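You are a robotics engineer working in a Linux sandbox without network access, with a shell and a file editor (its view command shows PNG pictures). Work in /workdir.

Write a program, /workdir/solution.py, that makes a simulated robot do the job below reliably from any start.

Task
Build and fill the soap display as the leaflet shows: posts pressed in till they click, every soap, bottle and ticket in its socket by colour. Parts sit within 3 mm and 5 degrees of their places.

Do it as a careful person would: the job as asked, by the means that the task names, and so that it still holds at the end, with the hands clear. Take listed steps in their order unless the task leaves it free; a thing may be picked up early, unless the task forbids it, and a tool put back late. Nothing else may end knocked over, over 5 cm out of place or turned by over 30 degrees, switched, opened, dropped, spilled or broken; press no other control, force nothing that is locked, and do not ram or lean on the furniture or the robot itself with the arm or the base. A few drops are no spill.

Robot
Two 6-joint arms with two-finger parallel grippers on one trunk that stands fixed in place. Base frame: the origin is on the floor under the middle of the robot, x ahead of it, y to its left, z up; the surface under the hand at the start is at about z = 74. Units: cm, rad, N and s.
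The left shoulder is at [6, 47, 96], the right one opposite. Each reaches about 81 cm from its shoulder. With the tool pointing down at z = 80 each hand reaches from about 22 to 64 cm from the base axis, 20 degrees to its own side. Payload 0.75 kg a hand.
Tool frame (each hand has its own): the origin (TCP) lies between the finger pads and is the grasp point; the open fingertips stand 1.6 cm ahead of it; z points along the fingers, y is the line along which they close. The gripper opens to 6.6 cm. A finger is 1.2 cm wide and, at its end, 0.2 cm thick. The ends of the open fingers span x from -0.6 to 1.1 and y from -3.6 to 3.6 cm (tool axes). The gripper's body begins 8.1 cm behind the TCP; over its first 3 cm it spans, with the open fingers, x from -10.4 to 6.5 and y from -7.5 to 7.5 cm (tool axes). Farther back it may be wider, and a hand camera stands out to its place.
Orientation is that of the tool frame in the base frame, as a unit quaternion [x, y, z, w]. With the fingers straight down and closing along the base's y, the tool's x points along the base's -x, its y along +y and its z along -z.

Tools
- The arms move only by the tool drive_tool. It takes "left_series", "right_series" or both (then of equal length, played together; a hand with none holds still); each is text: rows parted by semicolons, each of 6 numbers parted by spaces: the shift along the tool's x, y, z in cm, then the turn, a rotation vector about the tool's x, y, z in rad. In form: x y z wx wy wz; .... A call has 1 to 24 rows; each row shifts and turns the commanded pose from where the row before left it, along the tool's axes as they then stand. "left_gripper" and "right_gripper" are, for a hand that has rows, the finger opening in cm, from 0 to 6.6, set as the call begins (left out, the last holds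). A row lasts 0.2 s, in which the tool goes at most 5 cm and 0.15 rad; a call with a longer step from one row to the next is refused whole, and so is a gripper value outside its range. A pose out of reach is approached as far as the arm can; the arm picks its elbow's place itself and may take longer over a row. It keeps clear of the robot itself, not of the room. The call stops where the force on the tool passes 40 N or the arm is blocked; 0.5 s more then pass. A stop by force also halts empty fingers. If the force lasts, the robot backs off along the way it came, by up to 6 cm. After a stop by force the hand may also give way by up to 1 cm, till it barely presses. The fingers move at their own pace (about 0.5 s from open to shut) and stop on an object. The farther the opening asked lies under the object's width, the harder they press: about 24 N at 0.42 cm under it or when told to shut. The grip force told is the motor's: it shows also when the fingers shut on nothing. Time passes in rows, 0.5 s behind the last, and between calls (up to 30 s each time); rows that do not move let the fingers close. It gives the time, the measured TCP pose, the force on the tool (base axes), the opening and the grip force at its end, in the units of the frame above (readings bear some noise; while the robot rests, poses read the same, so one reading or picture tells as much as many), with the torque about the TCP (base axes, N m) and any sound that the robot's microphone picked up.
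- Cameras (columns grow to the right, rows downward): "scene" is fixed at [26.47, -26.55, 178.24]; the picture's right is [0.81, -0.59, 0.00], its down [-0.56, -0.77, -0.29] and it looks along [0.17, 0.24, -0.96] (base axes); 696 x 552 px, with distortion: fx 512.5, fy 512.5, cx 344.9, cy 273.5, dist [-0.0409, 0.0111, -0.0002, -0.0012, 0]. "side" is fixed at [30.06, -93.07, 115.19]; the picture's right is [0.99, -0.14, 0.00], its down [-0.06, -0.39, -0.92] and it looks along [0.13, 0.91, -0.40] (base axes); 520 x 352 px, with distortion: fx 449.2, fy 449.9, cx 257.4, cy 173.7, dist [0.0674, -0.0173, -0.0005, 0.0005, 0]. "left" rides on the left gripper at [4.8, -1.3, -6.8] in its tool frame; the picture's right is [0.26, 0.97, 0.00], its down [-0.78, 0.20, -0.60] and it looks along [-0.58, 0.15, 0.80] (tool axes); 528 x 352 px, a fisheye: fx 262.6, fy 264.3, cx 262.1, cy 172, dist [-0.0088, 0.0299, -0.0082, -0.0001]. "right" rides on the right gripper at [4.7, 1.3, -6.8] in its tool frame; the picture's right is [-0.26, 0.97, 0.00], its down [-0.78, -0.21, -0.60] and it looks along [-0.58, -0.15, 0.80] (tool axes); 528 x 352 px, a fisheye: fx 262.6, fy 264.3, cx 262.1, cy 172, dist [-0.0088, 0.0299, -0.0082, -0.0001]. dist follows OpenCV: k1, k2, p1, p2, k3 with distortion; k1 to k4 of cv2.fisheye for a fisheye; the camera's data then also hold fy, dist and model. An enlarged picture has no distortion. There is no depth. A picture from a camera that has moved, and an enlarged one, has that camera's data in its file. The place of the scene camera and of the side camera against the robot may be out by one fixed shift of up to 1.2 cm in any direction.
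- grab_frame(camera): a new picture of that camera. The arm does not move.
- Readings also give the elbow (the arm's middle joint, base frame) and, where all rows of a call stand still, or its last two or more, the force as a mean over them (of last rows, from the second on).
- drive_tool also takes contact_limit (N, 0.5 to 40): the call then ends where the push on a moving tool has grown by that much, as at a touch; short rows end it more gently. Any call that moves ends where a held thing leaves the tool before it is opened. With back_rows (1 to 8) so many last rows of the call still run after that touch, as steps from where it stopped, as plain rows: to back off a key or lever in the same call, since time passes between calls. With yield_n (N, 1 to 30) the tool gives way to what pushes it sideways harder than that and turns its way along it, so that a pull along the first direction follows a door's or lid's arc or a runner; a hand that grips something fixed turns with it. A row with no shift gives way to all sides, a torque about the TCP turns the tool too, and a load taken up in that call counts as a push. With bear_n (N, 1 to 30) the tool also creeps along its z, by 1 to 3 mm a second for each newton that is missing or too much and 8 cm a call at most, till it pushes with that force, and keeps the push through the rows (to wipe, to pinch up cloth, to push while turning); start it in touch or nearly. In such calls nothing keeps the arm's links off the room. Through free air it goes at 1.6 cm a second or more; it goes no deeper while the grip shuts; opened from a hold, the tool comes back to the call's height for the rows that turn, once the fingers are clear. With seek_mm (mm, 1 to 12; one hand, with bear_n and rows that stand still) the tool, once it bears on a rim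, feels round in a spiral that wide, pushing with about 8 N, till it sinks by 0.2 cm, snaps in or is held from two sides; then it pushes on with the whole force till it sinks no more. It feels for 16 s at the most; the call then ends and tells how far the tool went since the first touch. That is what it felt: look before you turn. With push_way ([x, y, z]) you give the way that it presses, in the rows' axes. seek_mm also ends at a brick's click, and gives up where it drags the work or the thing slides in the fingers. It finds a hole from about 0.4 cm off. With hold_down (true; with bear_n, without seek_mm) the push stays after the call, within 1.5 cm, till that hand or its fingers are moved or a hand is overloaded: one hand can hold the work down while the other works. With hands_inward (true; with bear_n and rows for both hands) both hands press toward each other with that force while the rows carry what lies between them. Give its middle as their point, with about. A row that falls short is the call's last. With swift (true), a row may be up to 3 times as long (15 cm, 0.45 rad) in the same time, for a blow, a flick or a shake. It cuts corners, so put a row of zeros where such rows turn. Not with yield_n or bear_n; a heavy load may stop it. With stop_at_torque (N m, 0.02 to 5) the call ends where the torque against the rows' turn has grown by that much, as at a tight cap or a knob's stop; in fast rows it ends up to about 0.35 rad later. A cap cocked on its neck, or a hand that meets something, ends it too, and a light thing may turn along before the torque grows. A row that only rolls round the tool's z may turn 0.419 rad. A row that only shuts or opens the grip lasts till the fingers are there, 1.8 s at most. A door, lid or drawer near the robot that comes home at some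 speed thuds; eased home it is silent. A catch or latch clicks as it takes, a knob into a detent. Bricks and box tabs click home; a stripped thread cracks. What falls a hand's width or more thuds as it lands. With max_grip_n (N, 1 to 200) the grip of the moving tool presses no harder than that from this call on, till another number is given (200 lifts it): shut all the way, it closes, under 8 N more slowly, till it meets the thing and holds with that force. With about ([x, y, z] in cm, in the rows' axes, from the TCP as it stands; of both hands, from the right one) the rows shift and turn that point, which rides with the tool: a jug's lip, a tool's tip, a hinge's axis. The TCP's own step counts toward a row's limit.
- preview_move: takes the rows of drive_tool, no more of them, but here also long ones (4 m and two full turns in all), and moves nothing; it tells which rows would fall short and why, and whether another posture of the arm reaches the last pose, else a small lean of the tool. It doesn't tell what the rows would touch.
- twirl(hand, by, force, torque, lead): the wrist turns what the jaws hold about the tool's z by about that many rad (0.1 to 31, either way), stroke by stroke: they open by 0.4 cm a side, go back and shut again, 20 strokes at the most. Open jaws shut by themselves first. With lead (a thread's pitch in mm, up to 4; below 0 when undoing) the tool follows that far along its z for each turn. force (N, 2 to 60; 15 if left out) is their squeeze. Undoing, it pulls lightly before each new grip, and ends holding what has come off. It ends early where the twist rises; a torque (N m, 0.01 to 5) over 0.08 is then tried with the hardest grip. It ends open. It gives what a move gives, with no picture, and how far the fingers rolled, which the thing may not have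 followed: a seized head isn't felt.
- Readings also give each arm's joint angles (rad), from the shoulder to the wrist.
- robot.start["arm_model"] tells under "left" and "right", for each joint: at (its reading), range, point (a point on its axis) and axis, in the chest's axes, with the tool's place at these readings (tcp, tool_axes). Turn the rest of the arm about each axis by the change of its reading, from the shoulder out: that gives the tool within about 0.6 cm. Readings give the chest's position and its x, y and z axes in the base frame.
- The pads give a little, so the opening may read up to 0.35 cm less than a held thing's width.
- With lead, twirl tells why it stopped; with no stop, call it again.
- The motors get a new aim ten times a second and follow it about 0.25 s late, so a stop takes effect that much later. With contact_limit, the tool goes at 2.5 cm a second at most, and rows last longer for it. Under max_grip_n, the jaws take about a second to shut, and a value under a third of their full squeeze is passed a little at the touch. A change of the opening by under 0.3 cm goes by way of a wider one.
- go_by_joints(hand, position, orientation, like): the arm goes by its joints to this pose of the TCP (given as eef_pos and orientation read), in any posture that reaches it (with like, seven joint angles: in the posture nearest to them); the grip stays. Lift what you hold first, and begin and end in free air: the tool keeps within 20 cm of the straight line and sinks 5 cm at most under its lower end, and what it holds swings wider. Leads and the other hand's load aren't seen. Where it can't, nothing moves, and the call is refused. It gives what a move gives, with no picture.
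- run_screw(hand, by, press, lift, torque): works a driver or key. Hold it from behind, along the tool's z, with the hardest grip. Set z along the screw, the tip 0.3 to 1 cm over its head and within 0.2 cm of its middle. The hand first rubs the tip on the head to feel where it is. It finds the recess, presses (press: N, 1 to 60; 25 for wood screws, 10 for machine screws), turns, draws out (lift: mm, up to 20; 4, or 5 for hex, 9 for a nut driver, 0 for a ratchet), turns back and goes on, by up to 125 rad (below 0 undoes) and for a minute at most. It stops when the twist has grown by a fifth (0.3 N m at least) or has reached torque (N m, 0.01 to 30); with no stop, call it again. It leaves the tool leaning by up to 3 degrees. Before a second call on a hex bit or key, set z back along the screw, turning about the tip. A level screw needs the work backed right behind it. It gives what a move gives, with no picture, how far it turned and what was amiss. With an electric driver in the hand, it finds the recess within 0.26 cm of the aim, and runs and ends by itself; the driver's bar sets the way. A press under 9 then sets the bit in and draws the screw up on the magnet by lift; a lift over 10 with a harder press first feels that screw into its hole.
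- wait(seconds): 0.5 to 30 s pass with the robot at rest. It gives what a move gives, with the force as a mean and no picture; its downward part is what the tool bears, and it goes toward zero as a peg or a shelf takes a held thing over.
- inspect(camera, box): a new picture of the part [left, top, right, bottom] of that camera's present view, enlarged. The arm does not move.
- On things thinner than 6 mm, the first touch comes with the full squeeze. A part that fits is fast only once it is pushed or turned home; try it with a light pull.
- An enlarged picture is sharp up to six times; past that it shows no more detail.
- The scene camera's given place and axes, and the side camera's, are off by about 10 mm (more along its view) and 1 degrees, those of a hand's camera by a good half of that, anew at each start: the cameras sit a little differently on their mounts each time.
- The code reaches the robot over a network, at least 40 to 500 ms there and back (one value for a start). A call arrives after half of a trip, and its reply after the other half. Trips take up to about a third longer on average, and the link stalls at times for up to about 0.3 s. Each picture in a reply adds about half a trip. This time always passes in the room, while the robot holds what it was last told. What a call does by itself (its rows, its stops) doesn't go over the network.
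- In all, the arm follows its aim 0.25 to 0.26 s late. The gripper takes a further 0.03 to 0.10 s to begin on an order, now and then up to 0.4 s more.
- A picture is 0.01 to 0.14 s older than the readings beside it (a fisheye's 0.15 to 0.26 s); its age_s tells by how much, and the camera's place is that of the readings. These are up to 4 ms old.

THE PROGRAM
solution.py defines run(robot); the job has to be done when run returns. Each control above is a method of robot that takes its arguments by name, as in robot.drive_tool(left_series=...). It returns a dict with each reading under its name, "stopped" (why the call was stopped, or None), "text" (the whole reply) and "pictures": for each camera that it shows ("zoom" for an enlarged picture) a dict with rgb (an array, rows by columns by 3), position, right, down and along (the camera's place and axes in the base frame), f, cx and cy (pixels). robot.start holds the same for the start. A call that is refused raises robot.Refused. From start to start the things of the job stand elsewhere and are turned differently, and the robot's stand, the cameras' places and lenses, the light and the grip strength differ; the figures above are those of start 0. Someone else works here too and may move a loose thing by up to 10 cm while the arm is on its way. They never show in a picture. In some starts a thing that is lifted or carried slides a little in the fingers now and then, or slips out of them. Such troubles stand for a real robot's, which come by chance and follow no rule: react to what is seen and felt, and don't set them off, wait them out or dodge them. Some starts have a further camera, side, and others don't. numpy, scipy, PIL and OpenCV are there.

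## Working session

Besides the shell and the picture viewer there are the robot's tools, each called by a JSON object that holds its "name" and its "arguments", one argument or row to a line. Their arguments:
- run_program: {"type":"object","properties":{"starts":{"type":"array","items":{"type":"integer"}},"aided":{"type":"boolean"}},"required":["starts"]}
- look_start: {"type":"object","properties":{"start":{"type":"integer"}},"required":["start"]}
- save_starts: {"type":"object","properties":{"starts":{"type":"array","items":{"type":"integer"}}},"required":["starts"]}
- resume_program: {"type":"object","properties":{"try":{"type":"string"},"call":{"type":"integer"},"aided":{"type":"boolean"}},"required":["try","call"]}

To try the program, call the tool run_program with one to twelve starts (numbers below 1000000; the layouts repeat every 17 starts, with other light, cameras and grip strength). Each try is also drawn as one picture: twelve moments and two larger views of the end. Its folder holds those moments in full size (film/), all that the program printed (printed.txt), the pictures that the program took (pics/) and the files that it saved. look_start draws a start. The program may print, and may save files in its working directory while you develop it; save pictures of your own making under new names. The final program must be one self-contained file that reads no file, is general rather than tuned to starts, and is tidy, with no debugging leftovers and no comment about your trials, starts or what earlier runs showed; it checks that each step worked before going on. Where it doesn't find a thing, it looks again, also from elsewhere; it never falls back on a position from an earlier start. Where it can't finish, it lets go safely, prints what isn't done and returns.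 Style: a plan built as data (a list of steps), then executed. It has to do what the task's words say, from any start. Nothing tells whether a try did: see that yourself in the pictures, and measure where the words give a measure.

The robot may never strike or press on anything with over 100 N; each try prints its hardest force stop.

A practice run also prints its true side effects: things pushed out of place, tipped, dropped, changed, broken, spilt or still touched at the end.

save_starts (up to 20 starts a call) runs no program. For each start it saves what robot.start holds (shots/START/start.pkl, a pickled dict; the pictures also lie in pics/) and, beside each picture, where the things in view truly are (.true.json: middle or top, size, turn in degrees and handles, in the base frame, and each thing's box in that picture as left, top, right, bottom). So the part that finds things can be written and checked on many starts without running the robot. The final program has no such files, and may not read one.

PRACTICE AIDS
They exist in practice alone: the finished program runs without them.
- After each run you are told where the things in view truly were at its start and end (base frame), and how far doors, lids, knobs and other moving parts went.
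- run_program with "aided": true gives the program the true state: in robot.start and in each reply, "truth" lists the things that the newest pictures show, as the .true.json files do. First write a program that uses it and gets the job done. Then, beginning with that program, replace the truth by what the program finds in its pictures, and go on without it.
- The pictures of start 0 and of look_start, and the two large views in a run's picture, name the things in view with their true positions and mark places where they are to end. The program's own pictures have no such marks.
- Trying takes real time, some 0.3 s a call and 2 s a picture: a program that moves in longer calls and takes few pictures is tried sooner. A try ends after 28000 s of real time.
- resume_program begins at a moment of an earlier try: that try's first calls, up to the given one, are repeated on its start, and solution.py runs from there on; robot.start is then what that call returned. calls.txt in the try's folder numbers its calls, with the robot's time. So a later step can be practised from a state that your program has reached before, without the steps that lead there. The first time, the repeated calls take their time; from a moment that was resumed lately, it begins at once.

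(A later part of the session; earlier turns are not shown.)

View /workdir/v/a.png

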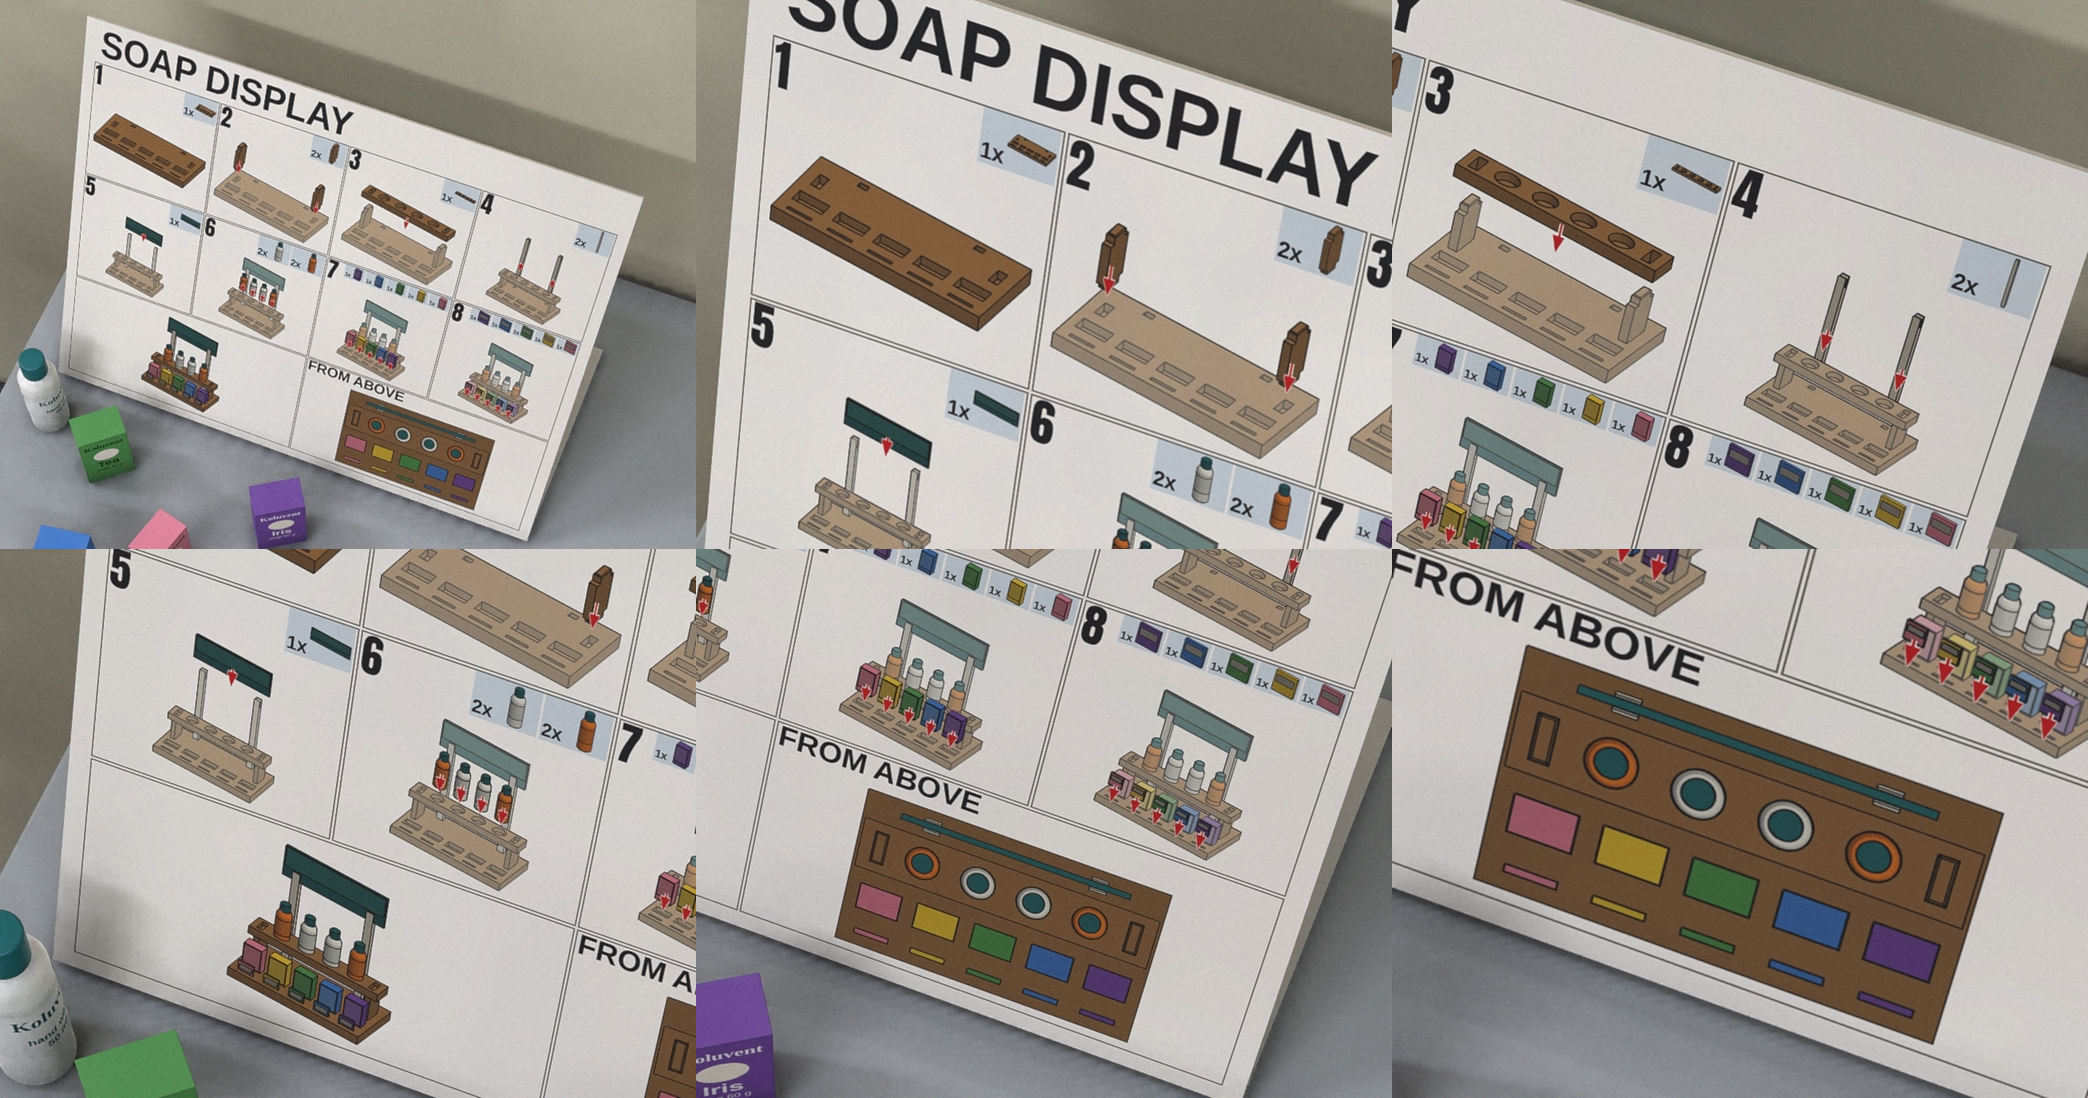

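View /workdir/v/b.png

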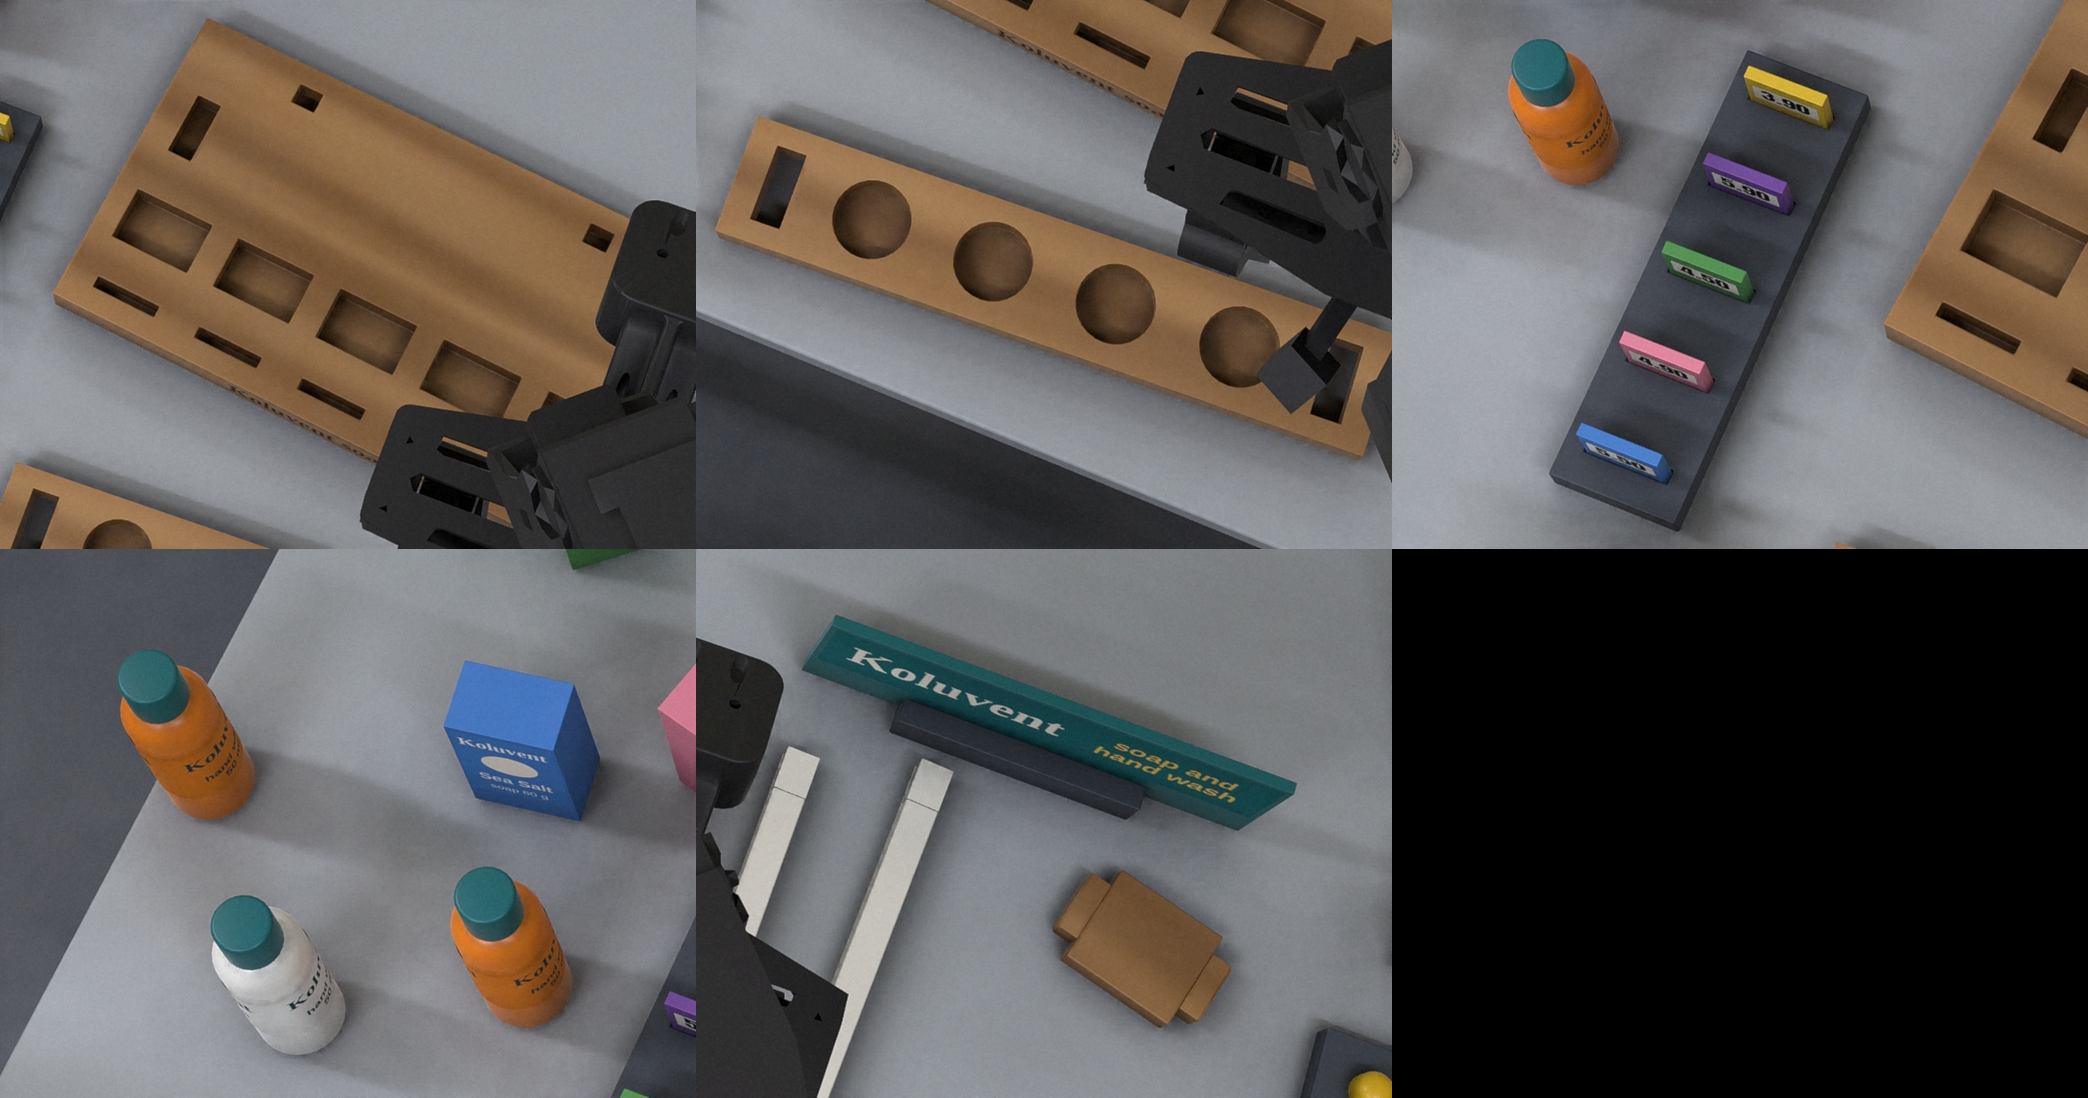

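```bash
cd /workdir; python3 - <<'E'
import json,glob,pickle,numpy as np
for s in range(20):
    T={}
    for f in glob.glob(f'/workdir/shots/{s}/pics/*.true.json'):
        for t in json.load(open(f))['things']:
            T[(t['name'],tuple(t['centre']))]=t
    d=pickle.load(open(f'shots/{s}/start.pkl','rb'))
    o=''
    for k in sorted(T):
        if any(w in k[0] for w in ['base','shelf','header','blue price']): o+=' %s(%.0f,%.0f|%.0f)'%(k[0].split()[-1][:4],*k[1][:2],T[k]['yaw'])
    p=d['pictures']['scene']
    print(s,o,T[sorted(T)[0]]['foot_top_z'][0],p['position'].round(0),p['f'],'side' in d['pictures'],np.round(d['left_eef_pos']),np.round(d['right_eef_pos']),d['chest position'][2])
E
cat > solution.py <<'E'
import numpy as np, cv2, pickle, time, os
def run(robot):
    print(os.cpu_count(), os.getcwd(), os.listdir('.'))
    def c(fn,**k):
        t=time.time()
        try: r=getattr(robot,fn)(**k)
        except robot.Refused as e:
            print(fn,k,'REFUSED',e); return
        print(fn,str(k)[:90],'real %.2f'%(time.time()-t),'t',r.get('time'),r.get('right_eef_pos'),r.get('right_orientation'),r.get('right_ft_force'),r.get('stopped'),list(r.get('pictures',{})))
        return r
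    r=c('drive_tool',right_series='0 0 0 0 0 0')
    print(r['text'],list(r))
    c('drive_tool',right_series='0 0 0 0 0 0')
    r=c('go_by_joints',hand='right',position=[40,-25,90],orientation=[0,1,0,0])
    print(r['text'])
    c('wait',seconds=1)
    for i in range(8): c('drive_tool',right_series='0.1 0 0 0 0 0')
    for i in range(8): c('drive_tool',right_series='-0.1 0 0 0 0 0')
    for i in range(6): c('drive_tool',right_series='0 0 0.2 0 0 0')
    for i in range(6): c('drive_tool',right_series='0 0 -0.2 0 0 0')
    c('drive_tool',right_series=';'.join(['0 0.4 0 0 0 0']*24))
    c('drive_tool',right_series=';'.join(['0 -0.4 0 0 0 0']*24))
    r=c('preview_move',right_series='-30 0 0 0 0 0')
    print(r['text'])
    c('grab_frame',camera='right')
    c('inspect',camera='right',box=[100,50,400,250])
    c('inspect',camera='scene',box=[100,50,400,250])
    c('wait',seconds=10)
E
```

```text
0  tick(33,12|-90) shel(34,-7|97) base(51,-7|-87) boar(58,-38|-90) supp(35,-40|117) supp(46,-45|84) 74.4 [ 26. -27. 178.] 512.5 True [ 34.  10. 101.] [ 37. -19.  99.] 96.01
1  tick(38,12|-90) shel(36,-10|-87) base(53,-10|-96) boar(63,-38|-90) supp(35,-43|92) supp(55,-46|75) 74.4 [ 18. -15. 193.] 643.5 True [ 35.  69. 102.] [ 36. -21. 102.] 95.99
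2  tick(33,22|-90) shel(30,3|-88) base(52,3|-95) boar(58,-28|-90) supp(35,-33|78) supp(52,-31|99) 74.4 [  1. -30. 207.] 708.3 True [37. 26. 99.] [ 34.  -9. 100.] 96.0
3  tick(33,18|-90) shel(34,-2|-91) base(54,-4|-90) boar(58,-33|-90) supp(36,-39|74) supp(50,-40|72) 74.4 [ 63. -24. 216.] 611.5 True [ 34.  10. 104.] [ 36. -20. 104.] 95.99
4  tick(33,18|-90) shel(34,-5|-88) base(48,-1|-90) boar(58,-33|-90) supp(33,-41|91) supp(44,-40|70) 74.4 [ 22. -13. 179.] 563.1 True [37. 19. 99.] [ 37. -19.  98.] 96.01
5  tick(33,18|-90) shel(31,-1|-94) base(50,-4|-90) boar(58,-33|-90) supp(32,-39|111) supp(46,-38|73) 74.4 [ 26.   8. 180.] 494.1 True [ 26.  12. 108.] [ 33. -13. 101.] 96.0
6  tick(33,18|-90) shel(32,-6|-91) base(53,-2|-99) boar(58,-33|-90) supp(33,-38|101) supp(50,-37|112) 74.4 [ 48.  17. 179.] 430.4 True [33. 13. 99.] [ 33. -12.  98.] 95.99
7  tick(33,28|-90) shel(28,4|-91) base(47,9|-95) boar(58,-23|-90) supp(33,-32|112) supp(43,-30|98) 74.4 [ 22. -17. 176.] 499.6 True [40. 34. 98.] [ 28.  -5. 106.] 96.01
8  tick(33,18|-90) shel(32,-1|-93) base(49,-2|-84) boar(58,-33|-90) supp(33,-42|110) supp(47,-40|109) 74.4 [ 67.   3. 184.] 584.9 True [ 33.  13. 100.] [ 27. -11. 108.] 96.01
9  tick(33,22|-90) shel(32,-0|77) base(50,3|98) boar(58,-28|-90) supp(35,-38|76) supp(50,-35|117) 74.4 [ 16. -11. 178.] 554.8 True [36. 21. 99.] [ 34. -10.  98.] 95.99
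10  tick(33,18|-90) shel(32,-0|-84) base(52,-3|-99) boar(58,-33|-90) supp(31,-41|108) supp(51,-39|75) 74.4 [ 20. -13. 182.] 547.1 True [ 37.  19. 102.] [ 32. -15. 101.] 96.01
11  tick(38,18|-90) shel(43,-3|-80) base(59,-4|-90) boar(63,-33|-90) supp(39,-40|90) supp(56,-40|56) 74.4 [ 32.  20. 182.] 487.2 True [ 27.  10. 107.] [ 38. -18.  98.] 96.01
12  tick(33,22|-90) shel(31,0|-88) base(47,4|91) boar(58,-28|-90) supp(35,-32|98) supp(42,-31|86) 74.4 [ 27.   0. 182.] 530.1 True [ 41.  26. 100.] [ 28.  -6. 107.] 96.0
13  tick(38,22|-90) shel(37,1|95) base(55,0|85) boar(63,-28|-90) supp(38,-37|112) supp(52,-34|112) 74.4 [ 27. -26. 175.] 496.5 True [36. 21. 98.] [ 34. -11.  95.] 95.98
14  tick(33,18|-90) shel(32,-4|-88) base(49,-4|-91) boar(58,-33|-90) supp(34,-43|130) supp(52,-38|84) 74.4 [ 47.  -6. 182.] 471.1 True [ 33.  12. 105.] [ 33. -11. 104.] 96.01
15  tick(38,12|-90) shel(38,-11|-75) base(56,-7|-81) boar(63,-38|-90) supp(38,-44|86) supp(52,-43|95) 74.4 [ 53.   0. 184.] 442.9 True [ 33.  13. 104.] [ 32. -14. 105.] 96.01
16  tick(28,12|-90) shel(29,-5|-84) base(44,-9|-93) boar(53,-38|-90) supp(31,-43|94) supp(43,-44|116) 74.4 [ 61. -26. 176.] 432.6 True [ 28.   7. 106.] [ 36. -27. 106.] 96.01
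17  tick(33,12|-90) shel(34,-7|98) base(51,-7|-87) boar(58,-38|-90) supp(35,-40|117) supp(46,-45|84) 74.4 [ 17. -31. 175.] 549.1 True [ 28.   7. 107.] [ 37. -19.  99.] 95.99
18  tick(38,12|-90) shel(36,-10|-87) base(53,-10|-96) boar(63,-38|-90) supp(35,-43|92) supp(55,-46|75) 74.4 [ 27.  26. 176.] 517.0 True [34.  8. 99.] [ 36. -22. 104.] 96.0
19  tick(33,22|-90) shel(30,3|-88) base(52,3|-95) boar(58,-28|-90) supp(35,-33|78) supp(52,-31|99) 74.4 [ 10. -13. 213.] 708.3 True [45. 28. 98.] [ 27.  -9. 105.] 96.01
```

{"name": "run_program", "arguments": {
  "starts": [1]
}}

```text
start 1: the program ran to its end; ended at 61 s after 39 calls; force stops 0; side effects: none; picture: runs/003_start1/film.png
truly, at the start (base frame, cm): display base middle [52.9, -9.6, 75.1], turned -96.0 degrees; shelf support middle [35.0, -42.9, 74.6], turned 92.0 degrees; shelf support middle [55.4, -46.2, 74.6], turned 75.0 degrees; bottle shelf middle [36.0, -10.3, 74.9], turned -87.0 degrees; header board middle [63.0, -38.0, 77.9], turned -90.0 degrees; pink soap box middle [59.7, 16.3, 77.3], turned 165.0 degrees; pink price ticket middle [41.7, 12.5, 76.1], turned -90.0 degrees; yellow soap box middle [31.8, 10.5, 77.3], turned -71.0 degrees; yellow price ticket middle [53.1, 12.5, 76.1], turned -90.0 degrees; green soap box middle [66.7, 24.6, 77.3], turned -49.0 degrees; green price ticket middle [45.5, 12.5, 76.1], turned -90.0 degrees; blue soap box middle [56.3, 23.0, 77.3], turned 98.0 degrees; blue price ticket middle [37.9, 12.5, 76.1], turned -90.0 degrees; purple soap box middle [66.3, 9.1, 77.3], turned -57.0 degrees; purple price ticket middle [49.3, 12.5, 76.1], turned -90.0 degrees; orange hand wash bottle middle [51.8, 34.0, 78.6], turned 101.0 degrees
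truly, at the end (base frame, cm): display base middle [52.9, -9.6, 75.1], turned -96.0 degrees; shelf support middle [35.0, -42.9, 74.6], turned 92.0 degrees; shelf support middle [55.4, -46.2, 74.6], turned 75.0 degrees; bottle shelf middle [36.0, -10.3, 74.9], turned -87.0 degrees; header board middle [63.0, -38.0, 77.9], turned -90.0 degrees; pink soap box middle [59.7, 16.3, 77.3], turned 165.0 degrees; pink price ticket middle [41.7, 12.5, 76.1], turned -90.0 degrees; yellow soap box middle [31.8, 10.5, 77.3], turned -71.0 degrees; yellow price ticket middle [53.1, 12.5, 76.1], turned -90.0 degrees; green soap box middle [66.7, 24.6, 77.3], turned -49.0 degrees; green price ticket middle [45.5, 12.5, 76.1], turned -90.0 degrees; blue soap box middle [56.3, 23.0, 77.3], turned 98.0 degrees; blue price ticket middle [37.9, 12.5, 76.1], turned -90.0 degrees; purple soap box middle [66.3, 9.1, 77.3], turned -57.0 degrees; purple price ticket middle [49.3, 12.5, 76.1], turned -90.0 degrees; orange hand wash bottle middle [51.8, 34.0, 78.6], turned 101.0 degrees
08, 89.1] [-0.002, 1.0, -0.004, -0.009] [-4.6, -1.4, 1.0] None []
drive_tool {'right_series': '0 0 0.2 0 0 0'} real 1.44 t 26.6 [39.58, -25.06, 89.03] [-0.002, 1.0, -0.004, -0.008] [-1.2, -0.7, 2.0] None []
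drive_tool {'right_series': '0 0 0.2 0 0 0'} real 1.48 t 27.7 [39.67, -25.01, 88.9] [-0.002, 1.0, -0.003, -0.006] [-0.9, 0.2, 3.2] None []
drive_tool {'right_series': '0 0 0.2 0 0 0'} real 2.14 t 28.8 [39.75, -24.96, 88.72] [-0.002, 1.0, -0.003, -0.006] [0.7, 1.2, 2.8] None []
drive_tool {'right_series': '0 0 0.2 0 0 0'} real 1.25 t 29.9 [39.8, -24.94, 88.55] [-0.002, 1.0, -0.002, -0.004] [1.1, 1.0, 2.7] None []
drive_tool {'right_series': '0 0 -0.2 0 0 0'} real 1.41 t 31.0 [39.75, -24.96, 88.53] [-0.002, 1.0, -0.003, -0.006] [-1.4, 0.1, 1.1] None []
drive_tool {'right_series': '0 0 -0.2 0 0 0'} real 1.61 t 32.1 [39.64, -25.06, 88.51] [-0.002, 1.0, -0.004, -0.009] [-2.0, -0.3, 0.3] None []
drive_tool {'right_series': '0 0 -0.2 0 0 0'} real 1.26 t 33.3 [39.55, -25.11, 88.53] [-0.002, 1.0, -0.006, -0.011] [-2.2, -0.4, -1.3] None []
drive_tool {'right_series': '0 0 -0.2 0 0 0'} real 2.19 t 34.4 [39.45, -25.16, 88.56] [-0.002, 1.0, -0.008, -0.014] [-4.4, -1.5, -2.7] None []
drive_tool {'right_series': '0 0 -0.2 0 0 0'} real 1.57 t 35.5 [39.43, -25.18, 88.6] [-0.002, 1.0, -0.008, -0.015] [-3.7, -2.5, -2.7] None []
drive_tool {'right_series': '0 0 -0.2 0 0 0'} real 1.55 t 36.6 [39.38, -25.23, 88.65] [-0.002, 1.0, -0.01, -0.016] [-0.5, -1.0, -4.2] None []
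drive_tool {'right_series': '0 0.4 0 0 0 0;0 0.4 0 0 0 0;0 0.4 0 0 0 0;0 0.4 0 0 0 0;0 0.4 0 0 0 0;0  real 7.39 t 42.4 [39.88, -16.0, 89.13] [-0.002, 1.0, -0.007, -0.009] [-7.2, -7.2, -1.0] None []
drive_tool {'right_series': '0 -0.4 0 0 0 0;0 -0.4 0 0 0 0;0 -0.4 0 0 0 0;0 -0.4 0 0 0 0;0 -0.4 0 0 0 real 7.80 t 48.1 [39.62, -24.89, 88.83] [-0.003, 1.0, -0.007, -0.014] [8.1, 5.9, -0.7] None []
preview_move {'right_series': '-30 0 0 0 0 0'} real 1.56 t None None None None None []
right hand would fall short: row 1 (row 1: the arm is stretched; short by 9.4 cm and 0.0 rad; no clear posture reaches the last pose from here)
grab_frame {'camera': 'right'} real 2.09 t None None None None None ['right']
inspect {'camera': 'right', 'box': [100, 50, 400, 250]} real 2.48 t None None None None None ['zoom']
inspect {'camera': 'scene', 'box': [100, 50, 400, 250]} real 2.28 t None None None None None ['zoom']
wait {'seconds': 10} real 12.40 t 61.2 [39.57, -25.0, 88.89] [-0.002, 1.0, -0.007, -0.013] [3.8, 3.1, -1.8] None []
```

```bash
cd /workdir; cat runs/*3_start1/printed.txt | cut -c1-220
```

```text
2 /workdir/runs/003_start1 ['.link', 'solution.py', 'printed.txt', 'pics']
drive_tool {'right_series': '0 0 0 0 0 0'} real 1.30 t 0.9 [36.0, -21.15, 102.38] [-0.002, 1.0, -0.006, -0.009] [-0.6, -0.4, -0.5] None []
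time: 0.9
left_eef_pos: [35.07, 68.6, 102.27]
left_orientation: [-0.001, 1.0, -0.006, -0.012]
left_ft_force: [-2.5, 0.2, -1.4]
left_mean force: [-2.3, -0.99, -1.18]
left_torque: [0.03, -0.15, -0.01]
left_gripper_width: 6.6
left_grip_force: 0.1
left_joint angles: [-0.637, 0.035, 0.0, 1.655, -0.005, 1.48, -0.635]
left_elbow: [11.6, 51.19, 125.78]
right_eef_pos: [36.0, -21.15, 102.38]
right_orientation: [-0.002, 1.0, -0.006, -0.009]
right_ft_force: [-0.6, -0.4, -0.5]
right_mean force: [-0.9, -0.32, -0.9]
right_torque: [0.01, -0.1, -0.07]
right_gripper_width: 6.6
right_grip_force: 0.0
right_joint angles: [0.71, 0.141, 0.0, 1.513, 0.002, 1.51, 0.705]
right_elbow: [13.71, -40.4, 124.9]
right joints allow a turn about the tool's z of: [2.269, -3.665]
chest position: [-0.0, -0.0, 95.99]
chest axes: [[1.0, 0.0, 0.0], [0.0, 1.0, 0.0], [0.0, 0.0, 1.0]] ['stopped', 'text', 'time', 'left_eef_pos', 'left_orientation', 'left_ft_force', 'left_mean force', 'left_torque', 'left_gripper_width', 'left_grip_force', 
drive_tool {'right_series': '0 0 0 0 0 0'} real 1.07 t 2.1 [36.0, -21.15, 102.39] [-0.002, 1.0, -0.006, -0.009] [-0.2, 0.0, -0.9] None []
go_by_joints {'hand': 'right', 'position': [40, -25, 90], 'orientation': [0, 1, 0, 0]} real 1.68 t 3.6 [39.81, -24.94, 89.83] [-0.001, 1.0, -0.002, -0.005] [1.0, 1.2, 2.7] None []
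time: 3.6
left_eef_pos: [35.08, 68.6, 102.28]
left_orientation: [-0.001, 1.0, -0.006, -0.012]
left_ft_force: [-1.1, -1.0, -0.9]
left_torque: [0.03, -0.15, -0.04]
left_gripper_width: 6.6
left_grip_force: 0.0
left_joint angles: [-0.637, 0.035, 0.0, 1.655, -0.005, 1.48, -0.635]
left_elbow: [11.6, 51.19, 125.78]
right_eef_pos: [39.81, -24.94, 89.83]
right_orientation: [-0.001, 1.0, -0.002, -0.005]
right_ft_force: [1.0, 1.2, 2.7]
right_torque: [-0.08, 0.06, -0.07]
right_gripper_width: 6.6
right_grip_force: 0.0
right_joint angles: [0.578, 0.272, 0.0, 1.766, 0.003, 1.115, 0.572]
right_elbow: [17.61, -39.49, 123.28]
chest position: [-0.0, -0.0, 95.99]
chest axes: [[1.0, 0.0, 0.0], [0.0, 1.0, 0.0], [0.0, 0.0, 1.0]]
wait {'seconds': 1} real 2.01 t 5.5 [39.79, -24.94, 89.74] [-0.002, 1.0, -0.002, -0.005] [0.7, 0.4, 2.2] None []
drive_tool {'right_series': '0.1 0 0 0 0 0'} real 2.31 t 6.6 [39.74, -24.98, 89.68] [-0.002, 1.0, -0.003, -0.006] [2.0, 1.5, 2.9] None []
drive_tool {'right_series': '0.1 0 0 0 0 0'} real 1.28 t 7.7 [39.67, -25.04, 89.61] [-0.002, 1.0, -0.003, -0.007] [2.8, 1.7, 1.6] None []
drive_tool {'right_series': '0.1 0 0 0 0 0'} real 1.32 t 8.8 [39.6, -25.08, 89.49] [-0.002, 1.0, -0.003, -0.007] [2.4, 2.9, 1.2] None []
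drive_tool {'right_series': '0.1 0 0 0 0 0'} real 1.27 t 9.9 [39.43, -25.19, 89.32] [-0.002, 1.0, -0.004, -0.009] [5.2, 3.3, 0.6] None []
drive_tool {'right_series': '0.1 0 0 0 0 0'} real 1.36 t 11.1 [39.37, -25.23, 89.24] [-0.002, 1.0, -0.005, -0.01] [4.3, 2.1, 0.8] None []
drive_tool {'right_series': '0.1 0 0 0 0 0'} real 2.22 t 12.2 [39.3, -25.26, 89.15] [-0.002, 1.0, -0.005, -0.011] [6.1, 3.5, 0.1] None []
drive_tool {'right_series': '0.1 0 0 0 0 0'} real 1.27 t 13.3 [39.26, -25.28, 89.11] [-0.002, 1.0, -0.006, -0.011] [6.4, 2.6, 0.2] None []
drive_tool {'right_series': '0.1 0 0 0 0 0'} real 1.44 t 14.4 [39.17, -25.35, 89.03] [-0.002, 1.0, -0.006, -0.012] [6.6, 2.5, -0.9] None []
drive_tool {'right_series': '-0.1 0 0 0 0 0'} real 1.34 t 15.5 [39.16, -25.35, 89.03] [-0.002, 1.0, -0.006, -0.012] [4.3, 2.1, -1.1] None []
drive_tool {'right_series': '-0.1 0 0 0 0 0'} real 1.36 t 16.6 [39.15, -25.35, 89.04] [-0.002, 1.0, -0.006, -0.012] [1.0, 0.4, -1.2] None []
drive_tool {'right_series': '-0.1 0 0 0 0 0'} real 2.42 t 17.7 [39.15, -25.34, 89.05] [-0.002, 1.0, -0.006, -0.012] [-1.4, -1.6, -0.1] None []
drive_tool {'right_series': '-0.1 0 0 0 0 0'} real 1.43 t 18.8 [39.16, -25.33, 89.06] [-0.002, 1.0, -0.006, -0.012] [-4.3, -3.4, -1.8] None []
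drive_tool {'right_series': '-0.1 0 0 0 0 0'} real 1.25 t 19.9 [39.18, -25.31, 89.07] [-0.002, 1.0, -0.006, -0.011] [-3.4, -2.4, -0.8] None []
drive_tool {'right_series': '-0.1 0 0 0 0 0'} real 1.35 t 21.0 [39.26, -25.26, 89.19] [-0.002, 1.0, -0.005, -0.011] [-6.1, -2.9, 0.0] None []
drive_tool {'right_series': '-0.1 0 0 0 0 0'} real 1.41 t 22.1 [39.34, -25.19, 89.26] [-0.002, 1.0, -0.005, -0.01] [-8.2, -3.3, -0.4] None []
drive_tool {'right_series': '-0.1 0 0 0 0 0'} real 1.89 t 23.2 [39.41, -25.15, 89.3] [-0.002, 1.0, -0.004, -0.01] [-7.3, -3.7, 0.0] None []
drive_tool {'right_series': '0 0 0.2 0 0 0'} real 1.25 t 24.3 [39.42, -25.14, 89.27] [-0.002, 1.0, -0.005, -0.01] [-6.0, -3.2, 0.7] None []
drive_tool {'right_series': '0 0 0.2 0 0 0'} real 1.02 t 25.4 [39.51, -25.08, 89.1] [-0.002, 1.0, -0.004, -0.009] [-4.6, -1.4, 1.0] None []
drive_tool {'right_series': '0 0 0.2 0 0 0'} real 1.44 t 26.6 [39.58, -25.06, 89.03] [-0.002, 1.0, -0.004, -0.008] [-1.2, -0.7, 2.0] None []
drive_tool {'right_series': '0 0 0.2 0 0 0'} real 1.48 t 27.7 [39.67, -25.01, 88.9] [-0.002, 1.0, -0.003, -0.006] [-0.9, 0.2, 3.2] None []
drive_tool {'right_series': '0 0 0.2 0 0 0'} real 2.14 t 28.8 [39.75, -24.96, 88.72] [-0.002, 1.0, -0.003, -0.006] [0.7, 1.2, 2.8] None []
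drive_tool {'right_series': '0 0 0.2 0 0 0'} real 1.25 t 29.9 [39.8, -24.94, 88.55] [-0.002, 1.0, -0.002, -0.004] [1.1, 1.0, 2.7] None []
drive_tool {'right_series': '0 0 -0.2 0 0 0'} real 1.41 t 31.0 [39.75, -24.96, 88.53] [-0.002, 1.0, -0.003, -0.006] [-1.4, 0.1, 1.1] None []
drive_tool {'right_series': '0 0 -0.2 0 0 0'} real 1.61 t 32.1 [39.64, -25.06, 88.51] [-0.002, 1.0, -0.004, -0.009] [-2.0, -0.3, 0.3] None []
drive_tool {'right_series': '0 0 -0.2 0 0 0'} real 1.26 t 33.3 [39.55, -25.11, 88.53] [-0.002, 1.0, -0.006, -0.011] [-2.2, -0.4, -1.3] None []
drive_tool {'right_series': '0 0 -0.2 0 0 0'} real 2.19 t 34.4 [39.45, -25.16, 88.56] [-0.002, 1.0, -0.008, -0.014] [-4.4, -1.5, -2.7] None []
drive_tool {'right_series': '0 0 -0.2 0 0 0'} real 1.57 t 35.5 [39.43, -25.18, 88.6] [-0.002, 1.0, -0.008, -0.015] [-3.7, -2.5, -2.7] None []
drive_tool {'right_series': '0 0 -0.2 0 0 0'} real 1.55 t 36.6 [39.38, -25.23, 88.65] [-0.002, 1.0, -0.01, -0.016] [-0.5, -1.0, -4.2] None []
drive_tool {'right_series': '0 0.4 0 0 0 0;0 0.4 0 0 0 0;0 0.4 0 0 0 0;0 0.4 0 0 0 0;0 0.4 0 0 0 0;0  real 7.39 t 42.4 [39.88, -16.0, 89.13] [-0.002, 1.0, -0.007, -0.009] [-7.2, -7.2, -1.0] None []
drive_tool {'right_series': '0 -0.4 0 0 0 0;0 -0.4 0 0 0 0;0 -0.4 0 0 0 0;0 -0.4 0 0 0 0;0 -0.4 0 0 0 real 7.80 t 48.1 [39.62, -24.89, 88.83] [-0.003, 1.0, -0.007, -0.014] [8.1, 5.9, -0.7] None []
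preview_move {'right_series': '-30 0 0 0 0 0'} real 1.56 t None None None None None []
right hand would fall short: row 1 (row 1: the arm is stretched; short by 9.4 cm and 0.0 rad; no clear posture reaches the last pose from here)
grab_frame {'camera': 'right'} real 2.09 t None None None None None ['right']
inspect {'camera': 'right', 'box': [100, 50, 400, 250]} real 2.48 t None None None None None ['zoom']
inspect {'camera': 'scene', 'box': [100, 50, 400, 250]} real 2.28 t None None None None None ['zoom']
wait {'seconds': 10} real 12.40 t 61.2 [39.57, -25.0, 88.89] [-0.002, 1.0, -0.007, -0.013] [3.8, 3.1, -1.8] None []
```

```bash
cd /workdir; df -h . | tail -1; pip list 2>/dev/null | head -60 | tr '\n' ' ' | tr -s ' '; which gcc g++ cc; cat > solution.py <<'E'
import numpy as np, cv2, pickle, time, os
def proj(p,X):
    d=np.asarray(X,float)-p['position']
    x=d@p['right']/(d@p['along']);y=d@p['down']/(d@p['along'])
    r2=x*x+y*y;k=p['dist'];s=1+k[0]*r2+k[1]*r2*r2
    return np.stack([p['cx']+p['f']*x*s,p['cy']+p['fy']*y*s],-1)
def run(robot):
    t0=time.time();out={}
    robot.go_by_joints(hand='right',position=[18,-68,102],orientation=[0.5,0.866,0,0])
    r=robot.go_by_joints(hand='left',position=[18,68,102],orientation=[-0.5,0.866,0,0])
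    r=robot.grab_frame(camera='scene');p=out['scene']=r['pictures']['scene'];T=out['truth']=r['truth']
    if isinstance(T,dict): T=T.get('things') or T.get('scene') or list(T.values())[0]
    if isinstance(T,dict): T=T['things']
    T={t['name']:t for t in T}
    def z(name,c,half):
        P=proj(p,[[c[0]+half*np.cos(a),c[1]+half*np.sin(a),c[2]] for a in np.arange(12)*.5236])
        b=[*P.min(0),*P.max(0)];H,W=p['rgb'].shape[:2]
        b=[int(np.clip(v,0,m)) for v,m in zip(b,[W,H,W,H])]
        try: out[name]=robot.inspect(camera='scene',box=b)['pictures']['zoom'];out[name]['box']=b
        except Exception as e: print(name,e)
    h=np.array(T['header board']['centre'])
    z('base',T['display base']['centre'],17)
    z('shelf',T['bottle shelf']['centre'],15)
    z('posts',h+[-18,7,-3],14)
    z('right',h+[-10,-3,-3],17)
    z('rack',T['green price ticket']['centre'],12)
    z('g1',h+[-18,63,-1],15)
    z('g2',h+[0,59,-1],15)
    z('leaf',h+[14,38,3],14)
    pickle.dump(out,open('data.pkl','wb'))
    print(time.time()-t0)
E
```

```text
/dev/vda        252G  1.5G   80G   2% /
which: no gcc in (/usr/local/sbin:/usr/local/bin:/usr/sbin:/usr/bin:/sbin:/bin)
which: no g++ in (/usr/local/sbin:/usr/local/bin:/usr/sbin:/usr/bin:/sbin:/bin)
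which: no cc in (/usr/local/sbin:/usr/local/bin:/usr/sbin:/usr/bin:/sbin:/bin)
```

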